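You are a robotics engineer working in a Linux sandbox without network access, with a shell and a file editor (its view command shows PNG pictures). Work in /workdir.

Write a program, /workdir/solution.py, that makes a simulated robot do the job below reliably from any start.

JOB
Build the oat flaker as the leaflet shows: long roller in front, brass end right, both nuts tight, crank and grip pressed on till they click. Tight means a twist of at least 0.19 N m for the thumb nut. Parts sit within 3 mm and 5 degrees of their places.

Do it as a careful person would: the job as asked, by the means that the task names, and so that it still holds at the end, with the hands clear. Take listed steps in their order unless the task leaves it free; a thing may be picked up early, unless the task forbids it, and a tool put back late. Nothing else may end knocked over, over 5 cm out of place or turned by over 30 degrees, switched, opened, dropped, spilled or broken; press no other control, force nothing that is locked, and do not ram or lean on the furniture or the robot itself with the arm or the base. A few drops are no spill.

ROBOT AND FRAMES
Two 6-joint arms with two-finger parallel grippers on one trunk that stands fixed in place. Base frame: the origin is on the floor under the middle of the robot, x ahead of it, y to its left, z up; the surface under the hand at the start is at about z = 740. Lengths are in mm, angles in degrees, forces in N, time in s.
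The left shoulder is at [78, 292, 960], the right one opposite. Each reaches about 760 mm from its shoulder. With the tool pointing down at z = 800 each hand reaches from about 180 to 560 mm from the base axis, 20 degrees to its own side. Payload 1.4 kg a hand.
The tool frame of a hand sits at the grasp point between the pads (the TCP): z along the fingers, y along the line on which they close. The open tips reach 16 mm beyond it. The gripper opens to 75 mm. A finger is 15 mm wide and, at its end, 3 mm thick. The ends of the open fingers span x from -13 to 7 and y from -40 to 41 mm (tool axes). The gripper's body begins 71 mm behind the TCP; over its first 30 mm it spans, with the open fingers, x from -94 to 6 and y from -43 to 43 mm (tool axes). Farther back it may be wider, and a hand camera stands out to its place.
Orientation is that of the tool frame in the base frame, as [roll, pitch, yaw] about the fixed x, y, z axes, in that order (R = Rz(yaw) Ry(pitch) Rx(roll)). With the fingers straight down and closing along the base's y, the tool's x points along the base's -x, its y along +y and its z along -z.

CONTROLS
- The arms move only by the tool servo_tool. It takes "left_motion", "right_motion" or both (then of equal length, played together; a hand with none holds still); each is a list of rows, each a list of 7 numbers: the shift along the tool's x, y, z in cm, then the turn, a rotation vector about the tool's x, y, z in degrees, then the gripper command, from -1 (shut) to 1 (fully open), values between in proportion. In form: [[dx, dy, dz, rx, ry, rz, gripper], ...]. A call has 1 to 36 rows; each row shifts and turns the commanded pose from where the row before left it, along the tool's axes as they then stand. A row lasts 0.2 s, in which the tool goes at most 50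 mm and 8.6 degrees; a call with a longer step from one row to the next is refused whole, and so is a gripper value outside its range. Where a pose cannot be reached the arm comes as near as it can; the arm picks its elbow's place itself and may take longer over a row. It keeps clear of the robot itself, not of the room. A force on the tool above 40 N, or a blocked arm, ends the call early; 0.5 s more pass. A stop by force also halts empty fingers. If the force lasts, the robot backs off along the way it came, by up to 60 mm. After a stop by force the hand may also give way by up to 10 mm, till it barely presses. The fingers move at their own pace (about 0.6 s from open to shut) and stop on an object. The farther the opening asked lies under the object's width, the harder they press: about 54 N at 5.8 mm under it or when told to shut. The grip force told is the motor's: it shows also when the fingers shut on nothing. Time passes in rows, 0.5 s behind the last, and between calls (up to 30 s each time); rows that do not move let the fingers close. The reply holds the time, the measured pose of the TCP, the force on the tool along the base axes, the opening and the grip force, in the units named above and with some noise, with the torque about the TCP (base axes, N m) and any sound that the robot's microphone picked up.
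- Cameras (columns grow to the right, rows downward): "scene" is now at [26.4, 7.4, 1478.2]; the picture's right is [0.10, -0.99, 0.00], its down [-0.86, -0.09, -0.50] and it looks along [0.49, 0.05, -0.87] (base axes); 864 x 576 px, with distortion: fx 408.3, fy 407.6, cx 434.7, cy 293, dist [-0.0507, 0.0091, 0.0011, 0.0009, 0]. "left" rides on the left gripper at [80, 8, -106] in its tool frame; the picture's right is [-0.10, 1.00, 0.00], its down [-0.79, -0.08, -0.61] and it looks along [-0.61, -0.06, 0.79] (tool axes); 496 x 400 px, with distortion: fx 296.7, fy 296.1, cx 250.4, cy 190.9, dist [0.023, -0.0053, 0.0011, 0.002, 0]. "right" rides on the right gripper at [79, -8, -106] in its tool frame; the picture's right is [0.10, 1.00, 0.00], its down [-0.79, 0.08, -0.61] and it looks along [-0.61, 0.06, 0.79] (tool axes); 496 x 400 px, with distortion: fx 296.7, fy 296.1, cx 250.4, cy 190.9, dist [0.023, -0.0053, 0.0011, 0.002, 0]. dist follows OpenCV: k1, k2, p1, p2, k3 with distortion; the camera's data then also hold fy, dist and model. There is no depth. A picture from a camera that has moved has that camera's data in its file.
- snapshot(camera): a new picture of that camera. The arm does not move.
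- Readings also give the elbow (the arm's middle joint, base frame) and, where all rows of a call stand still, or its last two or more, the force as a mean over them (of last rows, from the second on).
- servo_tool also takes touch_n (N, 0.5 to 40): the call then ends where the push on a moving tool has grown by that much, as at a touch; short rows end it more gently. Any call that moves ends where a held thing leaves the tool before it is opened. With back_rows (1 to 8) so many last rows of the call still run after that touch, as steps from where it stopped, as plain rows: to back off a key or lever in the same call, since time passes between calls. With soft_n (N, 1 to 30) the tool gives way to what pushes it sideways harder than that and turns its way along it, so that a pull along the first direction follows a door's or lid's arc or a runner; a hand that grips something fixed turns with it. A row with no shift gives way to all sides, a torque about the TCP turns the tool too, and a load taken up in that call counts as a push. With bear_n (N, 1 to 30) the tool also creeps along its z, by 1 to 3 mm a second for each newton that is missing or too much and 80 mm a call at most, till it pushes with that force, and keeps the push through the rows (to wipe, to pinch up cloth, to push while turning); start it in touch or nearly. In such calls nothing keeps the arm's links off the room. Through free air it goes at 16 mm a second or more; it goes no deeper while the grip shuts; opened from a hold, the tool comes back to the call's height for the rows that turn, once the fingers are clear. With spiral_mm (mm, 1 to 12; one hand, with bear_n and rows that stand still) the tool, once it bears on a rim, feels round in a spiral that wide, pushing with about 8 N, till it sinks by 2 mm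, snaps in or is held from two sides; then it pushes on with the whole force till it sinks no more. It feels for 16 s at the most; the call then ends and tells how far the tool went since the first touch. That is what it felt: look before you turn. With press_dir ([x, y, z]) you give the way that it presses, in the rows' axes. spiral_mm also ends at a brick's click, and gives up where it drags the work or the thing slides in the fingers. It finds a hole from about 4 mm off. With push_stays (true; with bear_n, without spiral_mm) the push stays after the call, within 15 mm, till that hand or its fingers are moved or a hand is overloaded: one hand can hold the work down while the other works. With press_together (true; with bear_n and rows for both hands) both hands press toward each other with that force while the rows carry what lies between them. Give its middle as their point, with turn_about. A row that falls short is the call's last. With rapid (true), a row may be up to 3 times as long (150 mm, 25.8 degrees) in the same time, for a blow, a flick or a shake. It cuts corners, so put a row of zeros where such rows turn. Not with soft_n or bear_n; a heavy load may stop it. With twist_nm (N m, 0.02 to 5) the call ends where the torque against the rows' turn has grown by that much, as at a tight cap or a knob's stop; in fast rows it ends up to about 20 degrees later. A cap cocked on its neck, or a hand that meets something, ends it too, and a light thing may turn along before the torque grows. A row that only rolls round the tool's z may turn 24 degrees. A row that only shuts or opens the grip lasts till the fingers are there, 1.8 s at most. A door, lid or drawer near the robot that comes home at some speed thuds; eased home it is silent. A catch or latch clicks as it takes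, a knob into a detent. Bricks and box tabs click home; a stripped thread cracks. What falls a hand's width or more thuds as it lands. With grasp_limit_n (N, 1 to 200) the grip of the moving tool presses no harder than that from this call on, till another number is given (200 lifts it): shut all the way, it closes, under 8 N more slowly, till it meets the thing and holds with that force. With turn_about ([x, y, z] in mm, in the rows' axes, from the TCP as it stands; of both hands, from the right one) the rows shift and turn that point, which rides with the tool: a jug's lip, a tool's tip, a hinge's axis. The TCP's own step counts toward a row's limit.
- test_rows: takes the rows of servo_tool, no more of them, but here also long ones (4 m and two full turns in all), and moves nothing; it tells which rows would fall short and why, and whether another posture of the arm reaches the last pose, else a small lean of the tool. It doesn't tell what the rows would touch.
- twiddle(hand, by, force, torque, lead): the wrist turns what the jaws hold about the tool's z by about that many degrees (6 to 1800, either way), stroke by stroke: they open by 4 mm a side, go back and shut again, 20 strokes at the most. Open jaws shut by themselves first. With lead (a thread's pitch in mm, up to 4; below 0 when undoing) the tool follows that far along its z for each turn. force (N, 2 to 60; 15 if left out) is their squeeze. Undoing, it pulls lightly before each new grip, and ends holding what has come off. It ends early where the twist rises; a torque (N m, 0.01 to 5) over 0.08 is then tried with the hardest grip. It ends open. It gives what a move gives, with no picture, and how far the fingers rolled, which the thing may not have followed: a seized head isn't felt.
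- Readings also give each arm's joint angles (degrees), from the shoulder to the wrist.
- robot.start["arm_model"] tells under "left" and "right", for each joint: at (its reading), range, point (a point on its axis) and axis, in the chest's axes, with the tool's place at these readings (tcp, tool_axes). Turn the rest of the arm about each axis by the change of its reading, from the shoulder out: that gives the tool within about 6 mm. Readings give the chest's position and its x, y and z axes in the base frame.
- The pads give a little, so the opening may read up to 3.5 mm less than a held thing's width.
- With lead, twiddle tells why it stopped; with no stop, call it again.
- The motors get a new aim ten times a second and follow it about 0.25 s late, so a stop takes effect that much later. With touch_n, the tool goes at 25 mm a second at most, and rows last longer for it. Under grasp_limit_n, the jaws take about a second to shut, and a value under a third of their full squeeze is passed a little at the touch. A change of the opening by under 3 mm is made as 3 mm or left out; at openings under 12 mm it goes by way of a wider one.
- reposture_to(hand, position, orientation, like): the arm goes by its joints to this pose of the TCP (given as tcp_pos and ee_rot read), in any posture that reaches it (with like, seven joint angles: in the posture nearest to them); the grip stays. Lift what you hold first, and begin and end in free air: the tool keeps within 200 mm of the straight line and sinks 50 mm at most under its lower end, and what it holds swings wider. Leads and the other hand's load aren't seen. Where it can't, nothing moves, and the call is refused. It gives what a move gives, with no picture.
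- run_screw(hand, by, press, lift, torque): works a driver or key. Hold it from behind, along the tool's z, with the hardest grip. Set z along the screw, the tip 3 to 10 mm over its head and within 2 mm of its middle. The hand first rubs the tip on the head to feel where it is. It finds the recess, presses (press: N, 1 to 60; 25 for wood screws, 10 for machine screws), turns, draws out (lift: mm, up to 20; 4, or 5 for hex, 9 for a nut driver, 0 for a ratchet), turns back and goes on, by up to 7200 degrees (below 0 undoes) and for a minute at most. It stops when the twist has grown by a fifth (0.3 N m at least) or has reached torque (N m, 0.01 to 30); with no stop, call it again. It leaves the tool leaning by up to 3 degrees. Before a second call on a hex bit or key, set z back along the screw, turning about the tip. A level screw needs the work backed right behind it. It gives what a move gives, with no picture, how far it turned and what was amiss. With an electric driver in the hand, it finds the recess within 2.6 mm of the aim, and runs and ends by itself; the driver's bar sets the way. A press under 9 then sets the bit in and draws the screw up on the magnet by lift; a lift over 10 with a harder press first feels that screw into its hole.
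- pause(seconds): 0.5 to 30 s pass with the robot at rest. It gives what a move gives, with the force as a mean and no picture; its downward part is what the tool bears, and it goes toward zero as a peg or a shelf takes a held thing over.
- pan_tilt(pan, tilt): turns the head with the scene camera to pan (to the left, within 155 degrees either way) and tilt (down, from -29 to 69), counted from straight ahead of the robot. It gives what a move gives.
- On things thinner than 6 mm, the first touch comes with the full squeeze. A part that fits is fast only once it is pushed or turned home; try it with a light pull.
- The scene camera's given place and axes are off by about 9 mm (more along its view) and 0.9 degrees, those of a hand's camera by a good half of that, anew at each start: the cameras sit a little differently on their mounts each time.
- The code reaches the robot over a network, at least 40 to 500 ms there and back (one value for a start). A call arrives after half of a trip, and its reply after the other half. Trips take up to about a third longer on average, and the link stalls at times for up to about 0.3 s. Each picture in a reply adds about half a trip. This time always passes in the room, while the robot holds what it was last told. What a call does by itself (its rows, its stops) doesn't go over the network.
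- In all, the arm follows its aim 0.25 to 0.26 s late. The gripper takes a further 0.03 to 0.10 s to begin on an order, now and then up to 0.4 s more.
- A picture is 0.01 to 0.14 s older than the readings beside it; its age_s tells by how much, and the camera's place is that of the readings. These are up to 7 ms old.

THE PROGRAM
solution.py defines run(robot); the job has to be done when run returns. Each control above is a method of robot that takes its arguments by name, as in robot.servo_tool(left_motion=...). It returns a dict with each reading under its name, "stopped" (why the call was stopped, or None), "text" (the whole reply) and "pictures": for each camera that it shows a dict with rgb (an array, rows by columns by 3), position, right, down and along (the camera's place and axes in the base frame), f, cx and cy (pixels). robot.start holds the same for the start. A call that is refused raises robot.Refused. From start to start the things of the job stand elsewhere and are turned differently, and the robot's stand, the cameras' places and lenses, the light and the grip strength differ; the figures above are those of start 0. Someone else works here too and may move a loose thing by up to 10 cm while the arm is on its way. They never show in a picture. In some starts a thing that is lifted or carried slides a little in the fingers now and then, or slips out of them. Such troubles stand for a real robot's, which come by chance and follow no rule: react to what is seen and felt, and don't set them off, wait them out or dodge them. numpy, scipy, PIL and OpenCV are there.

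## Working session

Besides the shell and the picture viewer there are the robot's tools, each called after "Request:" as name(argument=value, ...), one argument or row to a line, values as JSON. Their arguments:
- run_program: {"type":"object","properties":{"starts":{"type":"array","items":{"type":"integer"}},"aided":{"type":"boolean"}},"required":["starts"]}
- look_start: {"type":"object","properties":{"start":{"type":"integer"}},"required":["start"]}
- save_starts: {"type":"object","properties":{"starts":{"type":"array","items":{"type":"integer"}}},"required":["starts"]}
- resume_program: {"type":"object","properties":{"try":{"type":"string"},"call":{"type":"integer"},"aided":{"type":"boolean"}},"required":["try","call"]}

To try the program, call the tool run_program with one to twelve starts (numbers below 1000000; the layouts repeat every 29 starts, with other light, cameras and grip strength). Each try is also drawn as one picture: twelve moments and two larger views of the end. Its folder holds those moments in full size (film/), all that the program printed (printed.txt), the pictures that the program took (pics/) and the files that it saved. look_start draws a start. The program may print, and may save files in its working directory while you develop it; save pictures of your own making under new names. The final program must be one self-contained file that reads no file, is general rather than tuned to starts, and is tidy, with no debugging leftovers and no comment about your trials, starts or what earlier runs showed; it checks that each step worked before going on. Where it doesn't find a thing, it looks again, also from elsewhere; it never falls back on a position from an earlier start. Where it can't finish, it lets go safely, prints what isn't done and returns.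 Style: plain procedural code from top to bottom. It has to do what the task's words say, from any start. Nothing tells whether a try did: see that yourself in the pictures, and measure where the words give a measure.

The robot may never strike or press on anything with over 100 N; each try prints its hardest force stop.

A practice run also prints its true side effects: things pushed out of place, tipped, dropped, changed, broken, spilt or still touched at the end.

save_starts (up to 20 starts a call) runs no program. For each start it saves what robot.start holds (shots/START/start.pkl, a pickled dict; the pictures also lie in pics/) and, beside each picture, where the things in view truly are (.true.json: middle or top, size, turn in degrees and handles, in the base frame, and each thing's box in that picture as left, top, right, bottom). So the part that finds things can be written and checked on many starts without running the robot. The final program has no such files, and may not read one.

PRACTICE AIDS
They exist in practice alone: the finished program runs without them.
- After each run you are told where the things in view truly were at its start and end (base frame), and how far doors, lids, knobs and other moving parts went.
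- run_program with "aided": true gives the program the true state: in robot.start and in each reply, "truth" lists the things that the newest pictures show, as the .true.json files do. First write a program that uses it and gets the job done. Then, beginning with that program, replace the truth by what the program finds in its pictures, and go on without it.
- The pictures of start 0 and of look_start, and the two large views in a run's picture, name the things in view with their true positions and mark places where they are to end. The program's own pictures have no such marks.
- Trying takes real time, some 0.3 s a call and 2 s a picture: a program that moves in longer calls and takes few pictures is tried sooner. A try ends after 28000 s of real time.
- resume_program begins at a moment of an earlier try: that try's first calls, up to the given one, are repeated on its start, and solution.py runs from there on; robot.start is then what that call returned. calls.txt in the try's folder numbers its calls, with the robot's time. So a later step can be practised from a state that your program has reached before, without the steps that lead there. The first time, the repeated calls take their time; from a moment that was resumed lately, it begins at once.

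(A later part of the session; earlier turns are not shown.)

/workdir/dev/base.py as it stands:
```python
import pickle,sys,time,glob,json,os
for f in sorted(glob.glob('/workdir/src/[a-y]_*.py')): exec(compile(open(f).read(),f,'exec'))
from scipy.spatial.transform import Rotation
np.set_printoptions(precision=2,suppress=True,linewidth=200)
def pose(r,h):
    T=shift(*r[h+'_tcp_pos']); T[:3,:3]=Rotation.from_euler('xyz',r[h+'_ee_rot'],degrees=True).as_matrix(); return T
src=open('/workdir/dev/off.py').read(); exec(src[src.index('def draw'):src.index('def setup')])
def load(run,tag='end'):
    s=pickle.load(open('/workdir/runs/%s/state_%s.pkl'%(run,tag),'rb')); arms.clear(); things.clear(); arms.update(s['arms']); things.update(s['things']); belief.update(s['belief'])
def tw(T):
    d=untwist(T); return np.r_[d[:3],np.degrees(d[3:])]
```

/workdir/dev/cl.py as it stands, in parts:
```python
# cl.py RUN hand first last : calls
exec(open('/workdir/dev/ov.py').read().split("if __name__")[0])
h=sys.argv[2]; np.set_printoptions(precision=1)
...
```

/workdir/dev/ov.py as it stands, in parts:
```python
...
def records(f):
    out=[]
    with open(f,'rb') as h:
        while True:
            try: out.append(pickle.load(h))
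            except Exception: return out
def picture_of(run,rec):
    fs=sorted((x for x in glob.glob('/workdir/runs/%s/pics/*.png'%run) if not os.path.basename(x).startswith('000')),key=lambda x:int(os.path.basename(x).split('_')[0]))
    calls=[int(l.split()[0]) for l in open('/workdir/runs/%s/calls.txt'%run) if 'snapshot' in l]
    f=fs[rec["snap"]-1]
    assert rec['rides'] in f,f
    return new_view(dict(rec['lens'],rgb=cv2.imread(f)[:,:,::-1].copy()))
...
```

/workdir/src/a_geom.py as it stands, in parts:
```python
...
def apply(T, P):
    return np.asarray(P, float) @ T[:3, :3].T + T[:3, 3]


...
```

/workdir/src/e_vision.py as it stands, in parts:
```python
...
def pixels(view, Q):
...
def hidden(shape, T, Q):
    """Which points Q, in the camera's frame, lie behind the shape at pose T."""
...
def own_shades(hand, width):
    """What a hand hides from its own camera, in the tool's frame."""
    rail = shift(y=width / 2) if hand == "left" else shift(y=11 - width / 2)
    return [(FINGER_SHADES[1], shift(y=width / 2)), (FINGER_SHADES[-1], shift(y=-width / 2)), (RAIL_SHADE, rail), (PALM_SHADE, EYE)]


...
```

```bash
cd /workdir; cat src/i_look.py src/k_base.py; cat dev/build.py dev/wrap.py dev/lg.sh dev/trace.txt
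```

```text
# ------------------------------------------------------------------ looking

STOCK = dict(base=1, deck=1, box=1, lid=1, leaflet=1, hopper=1, long=1, short=1, rack=1, cheek=2, crank=1, keeper=2, grip=1, nut=2,
             bearing=4)
FIXTURES = ("leaflet", "rack")
LOOKOUTS = [(x, y, TABLE) for x in (330, 560) for y in (-380, -130, 120, 340, 540)]


def begin(robot):
    arms.clear()
    things.clear()
    belief.update(cov=np.zeros((0, 0)), white={}, phantoms=[], reserved=[])
    for hand in HANDS:
        reading, picture = reading_in(robot.start, hand), robot.start["pictures"][hand]
        arms[hand] = dict(error=ARM_USUAL.copy(), block=new_block(ARM_SPREAD), reading=reading, aim=reading, opening=75.0, holds=None,
                          span=0.0, busy=False, exit=None, trail=np.zeros(6), given=inv(reading) @ camera_place(picture),
                          mount=find_mount(new_view(picture), hand, robot.start[hand + "_grip_width"]))
    note_reply(robot.start)
    add_thing("scene", None)
    for kind, count in STOCK.items():
        for k in range(count):
            add_thing(kind if count == 1 else "%s %d" % (kind, k + 1), kind)


def look(robot, camera):
    view = new_view(robot.snapshot(camera=camera)["pictures"][camera])
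    view.update(rides=camera, mount=EYE, shades=[])
    if camera in HANDS:
        arm = arms[camera]
        note_reading(camera, camera_place(view) @ inv(arm["given"]))
        if arm["mount"] is None and arm["width"] > 70:
            arm["mount"] = find_mount(view, camera, arm["width"])
        view["mount"] = MOUNT[camera] if arm["mount"] is None else arm["mount"]
        view["shades"] = [(shape, inv(view["mount"]) @ T) for shape, T in own_shades(camera, max(arm["width"], arm["span"]))]
    for hand in set(HANDS) - {camera}:
        T = where(hand)
        links = robot_shapes(hand, T, arms[hand]["width"]) + [(UPPER_LINK, chain(hand, joints_for(hand, T))[1], 0)]
        view["shades"] += [(shape, inv(camera_of(view)) @ U) for shape, U, _ in links]
    return view


def nearest_hand(point):
    return "left" if point[1] > 0 else "right"


def look_at(robot, hand, point, far, aside=0):
    """Takes a picture of a place with a hand's camera, from this far and, if it can, this much from the side."""
    world = surroundings(hand)
    for more, swing, tilt in itertools.product((0, 50, 110), (aside, 0), (0, 18, -15, 35, 50)):
        T = turn(2, heading(point - shoulder(hand)[:3, 3]) + swing) @ turn(1, -tilt) @ DOWN
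        T[:3, 3] = point - apply(T @ MOUNT[hand], (0, 0, far + more))
        if slack(hand, T) > 4 and room(robot_shapes(hand, T, 75), world, 35) >= 35:
            travel(robot, hand, T, 75)
            return look(robot, hand)
    raise Mishap("no place to look from")


def middle_of(name):
    return apply(where(name), PARTS[things[name]["kind"]]["mid"])


def loose_things():
    return [name for name, thing in things.items() if thing["found"] and thing["parent"] is None]


def near(point, reach):
    """The known things round a place that are not in a hand."""
    return [name for name, thing in things.items() if thing["found"] and thing["parent"] not in HANDS and name != "leaflet"
            and np.linalg.norm(middle_of(name) - point) < reach + PARTS[thing["kind"]]["radius"] / 2]


def missing():
    return [name for name, thing in things.items() if thing["kind"] and not thing["found"]]


def hunt(robot):
    """Looks from close by, all over the table, for the parts that the head camera does not show."""
    for aside in (0, 40, -40):
        spots = [np.array(spot) for spot in LOOKOUTS]
        last_seen = [middle_of(name) for name in missing() if things[name]["fell"]]
        for spot in [np.array([*point[:2], TABLE]) for point in last_seen] + spots:
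            if not set(missing()) - set(FIXTURES):
                return
            hand = nearest_hand(spot)
            park(robot, OTHER[hand])
            try:
                view = look_at(robot, hand, spot, 300, aside)
            except Mishap:
                continue
            confirm(view, near(spot, 160))
            for name in missing():
                if name != "leaflet":
                    search(view, name, spot, 200, 0.52)


def survey(robot):
    """Finds all things with the head camera, and ties both hands' cameras to it by way of the base."""
    note_reply(robot.pan_tilt(pan=5, tilt=60))
    for hand in HANDS:
        park(robot, hand, 75)
    put("scene", None, camera_place(robot.snapshot(camera="scene")["pictures"]["scene"]), spread((9, 9, 12), 1.0))
    view = look(robot, "scene")
    for name in missing():
        search(view, name, least=0.35 if name == "base" else 0.47)
    if not things["base"]["found"]:
        hunt(robot)
    for hand in HANDS:
        fits = 0
        for aside, far in ((0, 340), (30, 320), (-25, 380), (15, 420)):
            fits += fits < 2 and tie_in(look_at(robot, hand, apply(where("base"), (0, 0, 30)), far, aside * SIDE[hand]))
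        park(robot, hand)
    hunt(robot)
    belief["bench"] = ConvexHull([P[:2] for shape, T in known_shapes(None) for P in apply(T, shape["points"]) if P[2] < TABLE + 15]).equations


def refresh(robot):
    """Checks with the head camera that the loose things are still where they were, and finds those that are not."""
    for hand in HANDS:
        park(robot, hand)
    view, gone = look(robot, "scene"), []
    for name in loose_things():
        shape = PARTS[things[name]["kind"]]
        if name != "base" and name not in FIXTURES and shown(view, name) > 0.6 * whole_length(view, shape, inv(camera_of(view)) @ where(name)):
            if judged(view, name, covers_for(view, name))["merit"] < 0.4:
                gone.append(name)
    for name in gone:
        search(view, name, middle_of(name), 135)
    for name in missing():
        if name not in FIXTURES and not search(view, name, middle_of(name), 135):
            search(view, name)
    hunt(robot)


# ------------------------------------------------------------------ sliding the base to where both hands reach over it

ROD_OPENING = 24.0
WORK_ROOM = hull_of([box((-100, 150), (-130, 75), (0, 20))], 8.0)


def base_path(site):
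    """The poses that the base passes: a small turn is made on the way, a large one at the site."""
    start = where("base")
    yaw, swing = heading(start[:3, 0]), wrap(heading(site[:3, 0]) - heading(start[:3, 0]))
    early = swing if abs(swing) < 35 else 0
    steps = np.linspace(0, 1, 2 + int(max(gap(start, site)[0] / 25, abs(early) / 10)))
    path = [shift(*start[:2, 3] + share * (site - start)[:2, 3], TABLE) @ turn(2, yaw + share * early) for share in steps]
    return path + [site @ turn(2, angle) for angle in np.linspace(early - swing, 0, 1 + int(abs(swing - early) / 12))[1:]]


def in_the_way(path):
    return [name for name in loose_things() if name not in ("base", "leaflet")
            and min(clearance(PARTS["base"], T, PARTS[things[name]["kind"]], where(name), 18) for T in path) < 18]


def choose_site():
    sites = [shift(405, y, TABLE) @ turn(2, -90) for y in range(-30, 101, 10)]
    return min(sites, key=lambda site: abs(site[1, 3] - 30) / 70 + sum(
        50 if name in FIXTURES else 1 + PARTS[things[name]["kind"]]["radius"] / 50 for name in in_the_way(base_path(site))))


def on_rod(grip, base):
    return shift(*apply(base, (45 * grip["side"], 0, grip["height"]))) @ grip["axes"]


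def rod_grips(hand, path):
    """Ways for a hand to hold a rod, each with its shapes at the poses of the path that it can follow."""
    world, grips = surroundings(hand, ("base",), PARKED[OTHER[hand]]), []
    worlds = [bounded(world["items"] + [(PARTS["base"], T, 0.0)]) for T in path]
    for side, swing, (height, tilt) in itertools.product(BOTH, (10, 30, 50, 70), ((65, 48), (85, 38), (105, 25), (105, 50))):
        grip = dict(hand=hand, side=side, height=height, opening=ROD_OPENING, shapes=[],
                    axes=turn(2, -swing * SIDE[hand]) @ turn(1, -tilt) @ DOWN @ shift(1.5, 0, -5))
        grip["way"] = -STANDOFF * grip["axes"][:3, 2]
        for T, there in zip(path, worlds):
            tool = on_rod(grip, T)
            shapes = robot_shapes(hand, tool, ROD_OPENING)
            if min(slack(hand, tool), slack(hand, shift(*grip["way"]) @ tool)) < 3 or room(shapes, there, 7) < 7:
                break
            grip["shapes"].append(shapes)
        grips.append(grip)
    return grips


def plan_slide(path):
    """A grip for each hand, and how many poses of the path they can take the base through."""
    pairs = [pair for pair in itertools.product(*[rod_grips(hand, path) for hand in HANDS]) if pair[0]["side"] != pair[1]["side"]]
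    best, most = None, 1

    def merit(pair, count):
        return count - sum(grip["height"] for grip in pair) / 250

    for pair in sorted(pairs, key=lambda pair: -merit(pair, min(len(grip["shapes"]) for grip in pair))):
        steps = list(zip(pair[0]["shapes"], pair[1]["shapes"]))
        if best and merit(pair, len(steps)) <= merit(best, most):
            break
        count = next((k for k, (left, right) in enumerate(steps) if room(left, bounded(right), 20) < 20), len(steps))
        if count > 1 and (not best or merit(pair, count) > merit(best, most)):
            best, most = pair, count
    if not best:
        raise Mishap("the rods of the base cannot be reached")
    return best, most


def slide_base(robot, grips, path):
    """Takes a rod in each hand and slides the base along the path; it is too heavy to lift."""
    for grip in grips:
        travel(robot, grip["hand"], outside(grip, on_rod(grip, where("base"))), ROD_OPENING)
        arms[grip["hand"]]["hold"] = grip
        check_place(robot, grip["hand"], "base")
        settle(robot, grip["hand"], shift(*grip["way"]) @ on_rod(grip, where("base")), tries=1)
        settle(robot, grip["hand"], on_rod(grip, where("base")), 3.0, 3.0)
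        set_opening(robot, grip["hand"], 0)
        if not 3 < arms[grip["hand"]]["width"] < 8:
            raise Mishap("the fingers missed a rod")
    try:
        rows = {grip["hand"]: [joint_aim(grip["hand"], on_rod(grip, blend(A, B, share)))
                               for A, B in zip(path, path[1:]) for share in (0.25, 0.5, 0.75, 1)] for grip in grips}
        play_joints(robot, rows)
        behind = {hand: rows[hand][-1] - joint_aim(hand, where(hand)) for hand in HANDS}
        play_joints(robot, {hand: [rows[hand][-1] + share * behind[hand] for share in np.linspace(0.15, 1, 7)] for hand in HANDS})
    finally:
        left, right = (apply(where(grip["hand"]), (-1.5, 0, 5)) for grip in sorted(grips, key=lambda grip: grip["side"]))
        lay("base", shift(*(left + right)[:2] / 2, TABLE) @ turn(2, heading(right - left)), 3.0, 3.0)
        for grip in grips:
            arms[grip["hand"]]["exit"] = outside(grip, where(grip["hand"]))
    relax(robot, *HANDS)
    for grip in grips[::-1]:
        set_opening(robot, grip["hand"], ROD_OPENING)
        glide(robot, grip["hand"], arms[grip["hand"]]["exit"], 10)
        track_loose(look(robot, grip["hand"]), "base")
        park(robot, grip["hand"])


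def place_base(robot):
    """Clears a way and brings the base before the robot, front forward."""
    site = choose_site()
    for _ in range(16):
        path = base_path(site)
        belief["reserved"] = [(PARTS["base"], T) for T in path] + [(WORK_ROOM, site)]
        blockers = [name for name in in_the_way(path) if name not in FIXTURES]
        if gap(where("base"), site)[0] < 12 and gap(where("base"), site)[1] < 6:
            belief["reserved"] = [(WORK_ROOM, where("base"))]
            things["base"]["placed"] = True
            return
        if blockers:
            move_aside(robot, blockers[0])
        else:
            refresh(robot)
            if not set(in_the_way(path)) - set(FIXTURES):
                grips, count = plan_slide(path)
                slide_base(robot, grips, path[:count])
    raise Mishap("the base did not get to its place")
# build.py final | build.py dev [last] | build.py resume RUN FIRST [last] ; env AFTER=file defines AFTER(robot)
import sys,glob,os,pickle,zlib,base64
code=''.join(open(f).read() for f in sorted(glob.glob('/workdir/src/[a-y]_*.py')))
if sys.argv[1]!='final':
    state,first,last=None,0,99
    if sys.argv[1]=='resume':
        tag=sys.argv[3]; raw=open('/workdir/runs/%s/state_%s.pkl'%(sys.argv[2],tag if not tag.isdigit() else '%02d'%int(tag)),'rb').read(); state=base64.b85encode(zlib.compress(raw)); first=int(tag) if tag.isdigit() else 0
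        print('resume at call',pickle.loads(raw)['calls']); last=int(sys.argv[4]) if len(sys.argv)>4 else 99
    elif len(sys.argv)>2: last=int(sys.argv[2])
    code+=('\nSTATE=%r\nFIRST,LAST=%d,%d\nAFTER=None\nMOST='+os.environ.get('MOST','6')+'\nEXTRA_TRACE=%r\nEXTRA_LEAF=%r\n')%(state,first,last,open('/workdir/dev/trace.txt').readline().split(),open('/workdir/dev/trace.txt').readlines()[1].split())+open('/workdir/dev/wrap.py').read()
    if os.environ.get('AFTER'): code+=open(os.environ['AFTER']).read()
compile(code,'solution.py','exec'); open('/workdir/solution.py','w').write(code)


# ================= dev wrapper (not part of the final program)
import pickle, time, traceback, base64, zlib, os
np.set_printoptions(precision=1, suppress=True, linewidth=250)
DEV = dict(depth=0, calls=0, view=None, t=0.0, f=None, truth=None)
def log(*a):
    if DEV["f"] is None: DEV["f"] = open("log.txt", "w")
    print("%4d %5.0f %s%s" % (DEV["calls"], DEV["t"], " " * DEV["depth"], " ".join(map(str, a))), file=DEV["f"], flush=True)
def tw(T):
    d = untwist(T); return np.r_[d[:3], np.degrees(d[3:])]
def flush_view():
    v = DEV["view"]
    if v is None: return
    DEV["view"] = None
    try:
        back = inv(camera_of(v))
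        rec = dict(call=v["call"], snap=DEV["snaps"], rides=v["rides"], mount=v["mount"], cam=camera_of(v), truth=v["truth"], lens={k: v[k] for k in ("f", "fy", "cx", "cy", "dist")},
                   things={n: (t["kind"], back @ where(n), t["parent"]) for n, t in things.items() if t["found"]},
                   width={h: arms[h]["width"] for h in HANDS}, tool={h: where(h) for h in HANDS}, reading={h: arms[h]["reading"] for h in HANDS})
        with open("looks.pkl", "ab") as f: pickle.dump(rec, f)
    except Exception: traceback.print_exc()
class Spy:
    def __init__(s, r): s.r = r; s.start = r.start; s.Refused = r.Refused
    def __getattr__(s, k):
        f = getattr(s.r, k)
        def g(**kw):
            flush_view()
            out = f(**kw); DEV["calls"] += 1; DEV["snaps"] = DEV.get("snaps", 0) + (k == "snapshot"); DEV["t"] = out.get("time_s", DEV["t"]); DEV["truth"] = out.get("truth")
            if k not in ("snapshot", "servo_tool") or out.get("stopped") or "out of reach" in out["text"] or any(w in out["text"] for w in ("click", "thud", "crack", "sound")):
                log("CALL", k, {a: b for a, b in kw.items() if "motion" not in a}, "|", " ".join(l for l in out["text"].split("\n") if not l.startswith(("left_", "right_", "chest", "head", "time_s")))[:700])
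            if k != "snapshot":
                with open("calls.pkl", "ab") as f2: pickle.dump((DEV["calls"], k, kw, {a: b for a, b in out.items() if a not in ("pictures", "truth")}, {h: arms[h]["aim"] for h in arms}), f2)
            return out
        return g
def short(a):
    if isinstance(a, Spy): return ""
    if isinstance(a, dict) and "rgb" in a: return ""
    if isinstance(a, dict) and "side" in a: return "[%s side%d h%d]" % (a["hand"], a["side"], a["height"])
    if isinstance(a, dict) and "opening" in a: return "[%s g%d v%d open%.0f cost%.1f way%s]" % (a["hand"], a["g"], a["v"], a["opening"], a["cost"], np.round(a["way"]))
    if isinstance(a, dict) and "host" in a: return "<%s>" % a["name"]
    if isinstance(a, dict) and "merit" in a: return "q%.2f c%.2f m%.2f" % (a["quality"], a.get("colour", 0), a["merit"])
    if isinstance(a, dict): return str({k: round(float(v), 2) for k, v in a.items()}) if all(np.isscalar(v) and not isinstance(v, str) for v in a.values()) else "{..}"
    if isinstance(a, np.ndarray) and a.ndim == 1 and a.size > 3: return "%.0f..%.0f" % (a[0], a[-1])
    if isinstance(a, list) and len(a) > 6 and np.isscalar(a[0]): return "%.0f*%d" % (a[0], len(a))
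    if isinstance(a, np.ndarray): return str(np.round(a[:3, 3])) if a.shape == (4, 4) else str(np.round(a)) if a.size < 4 else ""
    if isinstance(a, (list, tuple, set)): return "(" + ",".join(short(x) for x in list(a)[:4]) + ")"
    return "%.1f" % a if isinstance(a, float) else str(a)
def fit_state(fit):
    T = inv(where(fit["host"]) @ fit["local"]) @ where(fit["name"]); R = fit["local"][:3, :3]; d = tw(T); a = arms[fit["hand"]]
    return "off %s rot %s F %s" % (R @ d[:3], R @ d[3:], np.round(a["force"]))
def trace(name, enter=True):
    f = globals().get(name)
    if f is None: return
    def g(*a, **kw):
        t0 = time.process_time(); args = " ".join(filter(None, map(short, a)))
        if enter: log(name, args); DEV["depth"] += 1
        try: out = f(*a, **kw)
        finally: DEV["depth"] -= enter
        dt = time.process_time() - t0
        fit = [x for x in a if isinstance(x, dict) and "host" in x and things[x["name"]]["parent"] in HANDS]
        if not enter or out is not None or fit: log(name, args if not enter else "", "->", short(out) if out is not None else "", fit_state(fit[0]) if fit else "", "(%.0fs)" % dt if dt > 2 else "")
        return out
    globals()[name] = g
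for _n in "survey refresh hunt take set_down move_aside fetch insert pass_gate slide_to let_go check_seated check_place wiggle".split() + EXTRA_TRACE: trace(_n)
for _n in "search travel push inspect common_grasp stopover set_opening".split() + EXTRA_LEAF: trace(_n, False)
_look, _track, _confirm = look, track, confirm
def look(robot, camera):
    v = _look(robot, camera); v["call"] = DEV["calls"]; v["truth"] = DEV["truth"]; DEV["view"] = v; return v
def track(view, name, mover, *a, **kw):
    b = inv(camera_of(view)) @ where(name); out = _track(view, name, mover, *a, **kw)
    log("track", name, out, " ".join(DEV.get("j", [])[-2:]), "moved", tw(inv(b) @ inv(camera_of(view)) @ where(name))); return out
_judged = judged
def judged(*a, **kw):
    f = _judged(*a, **kw); DEV["j"] = DEV.get("j", [])[-1:] + ["m%.2f/q%.2f/L%d/s%.0f" % (f["merit"], f["quality"], f["length"], f.get("strain", 0))]; return f
def confirm(view, names, *a, **kw):
    out = _confirm(view, names, *a, **kw)
    if out: log("confirm", " ".join("%s:%.2f" % (n.replace(" ", ""), m) for n, m in out.items()))
    return out
def save_state(tag):
    pickle.dump(dict(arms=arms, things=things, belief=belief, calls=DEV["calls"]), open("state_%s.pkl" % tag, "wb"))
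def load_state(robot):
    s = pickle.loads(zlib.decompress(base64.b85decode(STATE)))
    arms.update(s["arms"]); things.update(s["things"]); belief.update(s["belief"]); DEV["calls"] = s["calls"]
    for a in arms.values(): a.setdefault("exit", None); a.setdefault("trail", np.zeros(6))
    for t in things.values(): t.setdefault("vouched", False)
_run, _begin, _survey = run, begin, survey
def _marked(k, step):
    def g(robot, *a):
        if not FIRST <= k <= LAST: return
        log("==== STEP", k, STEPS[k][0]); t0 = time.time()
        try: step(robot, *a)
        except Mishap as e:
            log("MISHAP", e); DEV["mishaps"] = DEV.get("mishaps", 0) + 1
            if DEV["mishaps"] > int(MOST): raise RuntimeError("too many mishaps: %s" % e)
            raise
        log("==== DONE", k, "%.0fs" % (time.time() - t0)); save_state("%02d" % (k + 1)); DEV["done"] = k
    return g
def run(robot):
    global begin, survey, STEPS
    robot = Spy(robot); t0 = time.time()
    if STATE: begin, survey = load_state, lambda robot: None
    else:
        def survey(robot): _survey(robot); save_state("00")
    ALL = [(s[0], _marked(k, s[1]), *s[2:]) for k, s in enumerate(STEPS)]
    names = STEPS
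    class Part(list):
        def __iter__(s): return iter(ALL[FIRST:LAST + 1])
    STEPS = Part(names)
    try: (AFTER or _run)(robot)
    except Exception:
        log(traceback.format_exc()); print(traceback.format_exc()[-500:])
    flush_view(); save_state("end")
    print("last step done", DEV.get("done"), "calls", DEV["calls"], "real %.0f cpu %.0f sim %.0f" % (time.time() - t0, time.process_time(), DEV["t"]))
# lg.sh RUN FROM TO [extra filter] : compact log between calls
awk -v a=$2 -v b=$3 '$1+0>=a && $1+0<=b' /workdir/runs/$1/log.txt | grep -v "confirm\|common_grasp\|stopover\|track .*True\|check_place\|hunt\|refresh\|recover\|set_opening\|travel\|enter  ->\|slide_home\|insert\|fetch\|let_go\|check_seated\|  enter <${4:+\\|$4}" | sed 's/<[a-z]* *[0-9]*>//; s/  */ /g; s/\[ /[/g; s/ -> / /' | cut -c1-${W:-150}
look_at slide_base recover put_away enter slide_home
tie_in plan_slide lead
```

```bash
cd /workdir; export OMP_NUM_THREADS=1; cat dev/fake.py dev/all.sh dev/ed.py; python3 - <<'E'
import pickle,numpy as np,cv2
tiles=[]
for s in (0,2,9):
    log,truth=pickle.load(open('runs/008_start%d/log.pkl'%s,'rb'))
    print(s,[ (l[0]) for l in log])
E
```

```text
# offline dry run of the planning: kinematic robot, no pictures.  fake.py layouts...
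exec(open('/workdir/dev/base.py').read())
import traceback
sys.path.insert(0,'/workdir/dev'); from lay import layout
KIND={'flaker base':'base','flaker cheek':'cheek','bearing keeper':'keeper','bronze bearing':'bearing','short roller':'short','long roller':'long','flaker deck':'deck','flaker hopper':'hopper','flaker hopper lid':'lid','flake box':'box','thumb nut':'nut'}
OUT=[]
def setup(s):
    arms.clear(); things.clear(); belief.update(cov=np.zeros((0,0)),white={},phantoms=[],reserved=[])
    f='/workdir/dev/states/%d.pkl'%s
    for h in HANDS:
        arms[h]=dict(error=ARM_USUAL.copy(),block=new_block(ARM_SPREAD),reading=PARKED[h],aim=PARKED[h],opening=75.,width=75.,holds=None,span=0.,busy=False,exit=None,trail=np.zeros(6),force=np.zeros(3)); note_reading(h,PARKED[h])
    add_thing('scene',None)
    for kind,count in STOCK.items():
        for k in range(count): add_thing(kind if count==1 else '%s %d'%(kind,k+1),kind)
    def place(kind,T):
        n=[n for n in missing() if things[n]['kind']==kind]
        if n: lay(n[0],T,.5,.5); things[n[0]]['found']=True
    if os.path.exists(f):
        for n,t in pickle.load(open(f,'rb'))['things'].items():
            if t['found']: place(t['kind'],t['local'])
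    else:
        for x in layout(s):
            k=KIND.get(x['name'])
            if k:
                T=turn(2,x['yaw']+(90 if k in('long','short') else 0))@PARTS[k]['rests'][0]; c=apply(T,PARTS[k]['mid']); place(k,shift(x['centre'][0]-c[0],x['centre'][1]-c[1],TABLE)@T)
        m=(middle_of('short')+apply(where('long'),(0,0,0)))/2; place('rack',shift(m[0],m[1],TABLE)@turn(2,heading(where('short')[:3,0])))
        b=where('base')[:3,3]; place('leaflet',shift(b[0]+180,b[1],TABLE)@turn(2,-90))
        rng=np.random.default_rng(s)
        for n in missing():
            k=things[n]['kind']
            if k:
                for _ in range(999):
                    T=shift(rng.uniform(260,480),rng.uniform(-350,100),TABLE)@turn(2,rng.uniform(0,360))@PARTS[k]['rests'][rng.integers(PARTS[k]['usual']) if k=='grip' else 0]
                    if all(clearance(PARTS[k],T,o,U,30)>=30 for o,U in known_shapes(n)): place(k,T); break
    belief['bench']=ConvexHull([P[:2] for shape,T in known_shapes(None) for P in apply(T,shape['points']) if P[2]<TABLE+15]).equations
def play(robot,paths,**kw):
    for h,p in paths.items():
        T=p[-1].copy(); u,_,v=np.linalg.svd(T[:3,:3]); T[:3,:3]=u@v; arms[h]['aim']=T; note_reading(h,T); arms[h]['width']=max(arms[h]['opening'],arms[h]['span'],5.7)
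    return dict(text='',stopped=None)
look=lambda *a:None
track_loose=track_held=inspect=lambda *a:True
confirm=check_place=lambda *a:None
def refresh(robot):
    for h in HANDS: park(robot,h)
def check_seated(robot,fit,seat,*a): put(fit['name'],fit['host'],seat,spread(.3,.3)); things[fit['name']]['placed']=True
settle=lambda robot,hand,goal,*a,**k: glide(robot,hand,goal)
def insert(robot,fit,gates,*a):
    travel(robot,fit['hand'],tool_over(fit,gates[0]+22)); glide(robot,fit['hand'],tool_over(fit,0)); T=where(fit['hand'])
    OUT.append('%s%d'%(fit['hand'][0],np.degrees(np.arccos(min(1,-T[2,2])))))
_take,_aside,_slide,_so=take,move_aside,plan_slide,set_opening
W={}
def take(robot,name,hold,out):
    W[hold['hand']]=grasps_of(PARTS[things[name]['kind']])['width'][hold['g']]; _take(robot,name,hold,out); W.clear()
def set_opening(robot,hand,o):
    _so(robot,hand,o)
    if o==0 and hand in W: arms[hand]['width']=W[hand]
def move_aside(robot,name,finals=()): OUT.append(('~' if not finals else '*')+name[:4]); _aside(robot,name,finals)
def plan_slide(path):
    g,c=_slide(path); OUT.append('slide%d/%d(%s)'%(c,len(path),','.join(str(x['height']) for x in g))); return g,c
if os.path.exists('/workdir/dev/fake2.py'): exec(open('/workdir/dev/fake2.py').read())
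if __name__=='__main__':
  for s in map(int,sys.argv[1:]):
    setup(s); OUT.clear(); t0=time.time(); worst=0
    for label,step,*d in STEPS[:int(os.environ.get('N',99))]:
        t1=time.time()
        try: refresh(None); step(None,*d); worst=max(worst,time.time()-t1)
        except Mishap as e: OUT.append('\n   FAIL %s: %s'%(label,e)); break
    print(s,'%.0fs/%.0f'%(time.time()-t0,worst),' '.join(OUT),flush=True)
cd /workdir; export OMP_NUM_THREADS=1 OPENBLAS_NUM_THREADS=1
python3 dev/fake.py $(seq 0 2 28) > /tmp/a.txt 2>&1 & python3 dev/fake.py $(seq 1 2 28) > /tmp/b.txt 2>&1; wait; cat /tmp/a.txt /tmp/b.txt
def sub(f,a,b,n=1):
    f='/workdir/'+f; s=open(f).read(); assert a in s,(f,a); open(f,'w').write(s.replace(a,b,n))
def between(f,a,b,new):
    f='/workdir/'+f; s=open(f).read(); i=s.index(a); j=s.index(b,i) if b else len(s); open(f,'w').write(s[:i]+new+s[j:])Traceback (most recent call last):
  File "<stdin>", line 5, in <module>
KeyError: 0
```

```bash
cd /workdir; export OMP_NUM_THREADS=1; cat dev/ov.py dev/base.py; python3 - <<'E'
import pickle,numpy as np,cv2
for s in (0,2,9):
    log,truth=pickle.load(open('runs/008_start%d/log.pkl'%s,'rb'))
    print(s,list(log[0].keys()),[l['tag'] for l in log])
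E
```

```text
# ov.py RUN cols size call[:focus[:pad]] ... -> /tmp/m.png  (overlay of the belief after each look)
exec(open('/workdir/dev/base.py').read())
def records(f):
    out=[]
    with open(f,'rb') as h:
        while True:
            try: out.append(pickle.load(h))
            except Exception: return out
def picture_of(run,rec):
    fs=sorted((x for x in glob.glob('/workdir/runs/%s/pics/*.png'%run) if not os.path.basename(x).startswith('000')),key=lambda x:int(os.path.basename(x).split('_')[0]))
    calls=[int(l.split()[0]) for l in open('/workdir/runs/%s/calls.txt'%run) if 'snapshot' in l]
    f=fs[rec["snap"]-1]
    assert rec['rides'] in f,f
    return new_view(dict(rec['lens'],rgb=cv2.imread(f)[:,:,::-1].copy()))
if __name__=='__main__':
    run=sys.argv[1]; R={r['call']:r for r in records('/workdir/runs/%s/looks.pkl'%run)}; ims=[]
    for a in sys.argv[4:]:
        a=a.split(':'); r=R[min(R,key=lambda c:abs(c-int(a[0])))]; v=picture_of(run,r); h=r['rides']
        cov=[(s,inv(r['mount'])@U) for s,U in own_shades(h,r['width'][h])] if h!='scene' else []
        items=[(PARTS[k],T) for n,(k,T,p) in r['things'].items()] if 'raw' not in a else []
        im=draw(v,items,3,cov,pad=None)
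        if len(a)>1 and a[1] not in('','raw'):
            k,T,_=r['things'][a[1].replace('_',' ')]; c=pixels(v,apply(T,PARTS[k]['mid']))*3; half=int(a[2])*3 if len(a)>2 else 300
            if h!='scene': c=np.array(im.shape[1::-1])-c
            im=cv2.copyMakeBorder(im,1500,1500,1500,1500,cv2.BORDER_CONSTANT)[int(c[1])+1500-half:int(c[1])+1500+half,int(c[0])+1500-half:int(c[0])+1500+half].copy()
        cv2.putText(im,str(r['call']),(5,im.shape[0]//14),0,im.shape[0]/450,(255,0,255),2); ims.append(im)
    sheet(ims,int(sys.argv[2]),int(sys.argv[3]))
import pickle,sys,time,glob,json,os
for f in sorted(glob.glob('/workdir/src/[a-y]_*.py')): exec(compile(open(f).read(),f,'exec'))
from scipy.spatial.transform import Rotation
np.set_printoptions(precision=2,suppress=True,linewidth=200)
def pose(r,h):
    T=shift(*r[h+'_tcp_pos']); T[:3,:3]=Rotation.from_euler('xyz',r[h+'_ee_rot'],degrees=True).as_matrix(); return T
src=open('/workdir/dev/off.py').read(); exec(src[src.index('def draw'):src.index('def setup')])
def load(run,tag='end'):
    s=pickle.load(open('/workdir/runs/%s/state_%s.pkl'%(run,tag),'rb')); arms.clear(); things.clear(); arms.update(s['arms']); things.update(s['things']); belief.update(s['belief'])
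def tw(T):
    d=untwist(T); return np.r_[d[:3],np.degrees(d[3:])]
0 ['tag', 'h', 'pic', 'truth', 'r'] ['scene', 'over', 'over', 'over', 'over', 'flaker cheek', 'flaker cheek', 'flaker cheek', 'flaker cheek', 'flaker cheek', 'bearing keeper', 'bearing keeper', 'bearing keeper', 'bearing keeper', 'bearing keeper', 'bronze bearing', 'bronze bearing', 'bronze bearing', 'bronze bearing', 'bronze bearing', 'long roller', 'long roller', 'long roller', 'long roller', 'long roller', 'short roller', 'short roller', 'short roller', 'short roller', 'short roller', 'thumb nut', 'thumb nut', 'thumb nut', 'thumb nut', 'flaker deck', 'flaker deck', 'flaker deck', 'flaker deck', 'flaker deck', 'flaker hopper', 'flaker hopper', 'flaker hopper', 'flaker hopper', 'flaker hopper', 'flaker hopper lid', 'flaker hopper lid', 'flaker hopper lid', 'flaker hopper lid', 'flaker hopper lid', 'flake box', 'flake box', 'flake box', 'flake box', 'flake box']
2 ['tag', 'h', 'pic', 'truth', 'r'] ['scene', 'over', 'over', 'over', 'over', 'flaker cheek', 'flaker cheek', 'flaker cheek', 'flaker cheek', 'flaker cheek', 'bearing keeper', 'bearing keeper', 'bearing keeper', 'bearing keeper', 'bearing keeper', 'long roller', 'long roller', 'long roller', 'long roller', 'long roller', 'short roller', 'short roller', 'short roller', 'short roller', 'short roller', 'flaker deck', 'flaker deck', 'flaker deck', 'flaker deck', 'flaker deck', 'flaker hopper lid', 'flaker hopper lid', 'flaker hopper lid', 'flaker hopper lid', 'flaker hopper lid', 'flake box', 'flake box', 'flake box', 'flake box', 'flake box', 'thumb nut', 'thumb nut', 'thumb nut', 'thumb nut', 'thumb nut', 'crank arm', 'crank arm', 'crank arm', 'crank arm', 'crank arm', 'crank arm', 'crank arm', 'crank arm', 'crank arm', 'flaker hopper', 'flaker hopper',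 'flaker hopper']
9 ['tag', 'h', 'pic', 'truth', 'r'] ['scene', 'over', 'over', 'over', 'over', 'flaker cheek', 'flaker cheek', 'flaker cheek', 'flaker cheek', 'flaker cheek', 'bearing keeper', 'bearing keeper', 'bearing keeper', 'bearing keeper', 'bearing keeper', 'bronze bearing', 'bronze bearing', 'bronze bearing', 'bronze bearing', 'bronze bearing', 'long roller', 'long roller', 'long roller', 'long roller', 'long roller', 'short roller', 'short roller', 'short roller', 'short roller', 'short roller', 'thumb nut', 'thumb nut', 'thumb nut', 'thumb nut', 'thumb nut', 'flaker deck', 'flaker deck', 'flaker deck', 'flaker deck', 'flaker deck', 'flaker hopper', 'flaker hopper', 'flaker hopper', 'flaker hopper', 'flaker hopper', 'flaker hopper lid', 'flaker hopper lid', 'flaker hopper lid', 'flaker hopper lid', 'flaker hopper lid', 'flake box', 'flake box', 'flake box', 'flake box', 'flake box']
```

```bash
cd /workdir; export OMP_NUM_THREADS=1; cat > dev/best.py <<'E'
# best.py KIND n [point x,y,z] [half mm] [run glob] -> /tmp/m.png closest raw crops of a kind over all runs
__name__='x'; exec(open('/workdir/dev/ov.py').read())
kind,n=sys.argv[1],int(sys.argv[2]); P=np.array(eval(sys.argv[3])) if len(sys.argv)>3 else PARTS[kind]['mid']; half=float(sys.argv[4]) if len(sys.argv)>4 else PARTS[kind]['radius']*1.2
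C=[]
for f in sorted(glob.glob('/workdir/runs/%s/looks.pkl'%(sys.argv[5] if len(sys.argv)>5 else '*'))):
    run=f.split('/')[-2]
    for r in records(f):
        if r['rides']=='scene' or 'snap' not in r: continue
        for name,(k,T,p) in r['things'].items():
            if k==kind:
                Q=apply(T,P); uv=pixels(r['lens'],Q)
                if Q[2]>30 and 30<uv[0]<466 and 30<uv[1]<370:
                    h=r['rides']; cov=[(s,inv(r['mount'])@U) for s,U in own_shades(h,r['width'][h])]
                    if not any(hidden(s,U,Q[None])[0] for s,U in cov): C.append((Q[2],run,r,uv,inv(T)[:3,3]))
C.sort(key=lambda c:c[0]); ims=[]; seen=[]
for z,run,r,uv,eye in C:
    e=eye/np.linalg.norm(eye)
    if any(run[3:]==q and e@w>0.97 for q,w in seen): continue
    seen.append((run[3:],e)); im=picture_of(run,r)['rgb']; s=half*297/z
    M=np.array([[s/150,0,uv[0]-s],[0,s/150,uv[1]-s]]); im=cv2.warpAffine(im,M,(300,300),flags=cv2.INTER_CUBIC|cv2.WARP_INVERSE_MAP)[::-1,::-1,::-1].copy()
    cv2.putText(im,'%s %d z%.0f'%(run.replace('start','s'),r['call'],z),(3,14),0,.45,(255,0,255),1); ims.append(im)
    if len(ims)==n: break
while len(ims)%4: ims.append(ims[0]*0)
cv2.imwrite('/tmp/m.png',np.vstack([np.hstack(ims[k:k+4]) for k in range(0,len(ims),4)]))
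E
python3 dev/best.py grip 12 && cp /tmp/m.png /tmp/m1.png; python3 dev/best.py long 4 85,0,0 22; cp /tmp/m.png /tmp/m2.png;  python3 dev/best.py crank 4 0,0,0 22;  cp /tmp/m.png /tmp/m3.png; python3 dev/best.py nut 4; python3 -c "
import cv2,numpy as np
cv2.imwrite('/tmp/m2.png',np.vstack([cv2.imread(f) for f in ('/tmp/m2.png','/tmp/m3.png','/tmp/m.png')]))"
```

```text
(no output)
```

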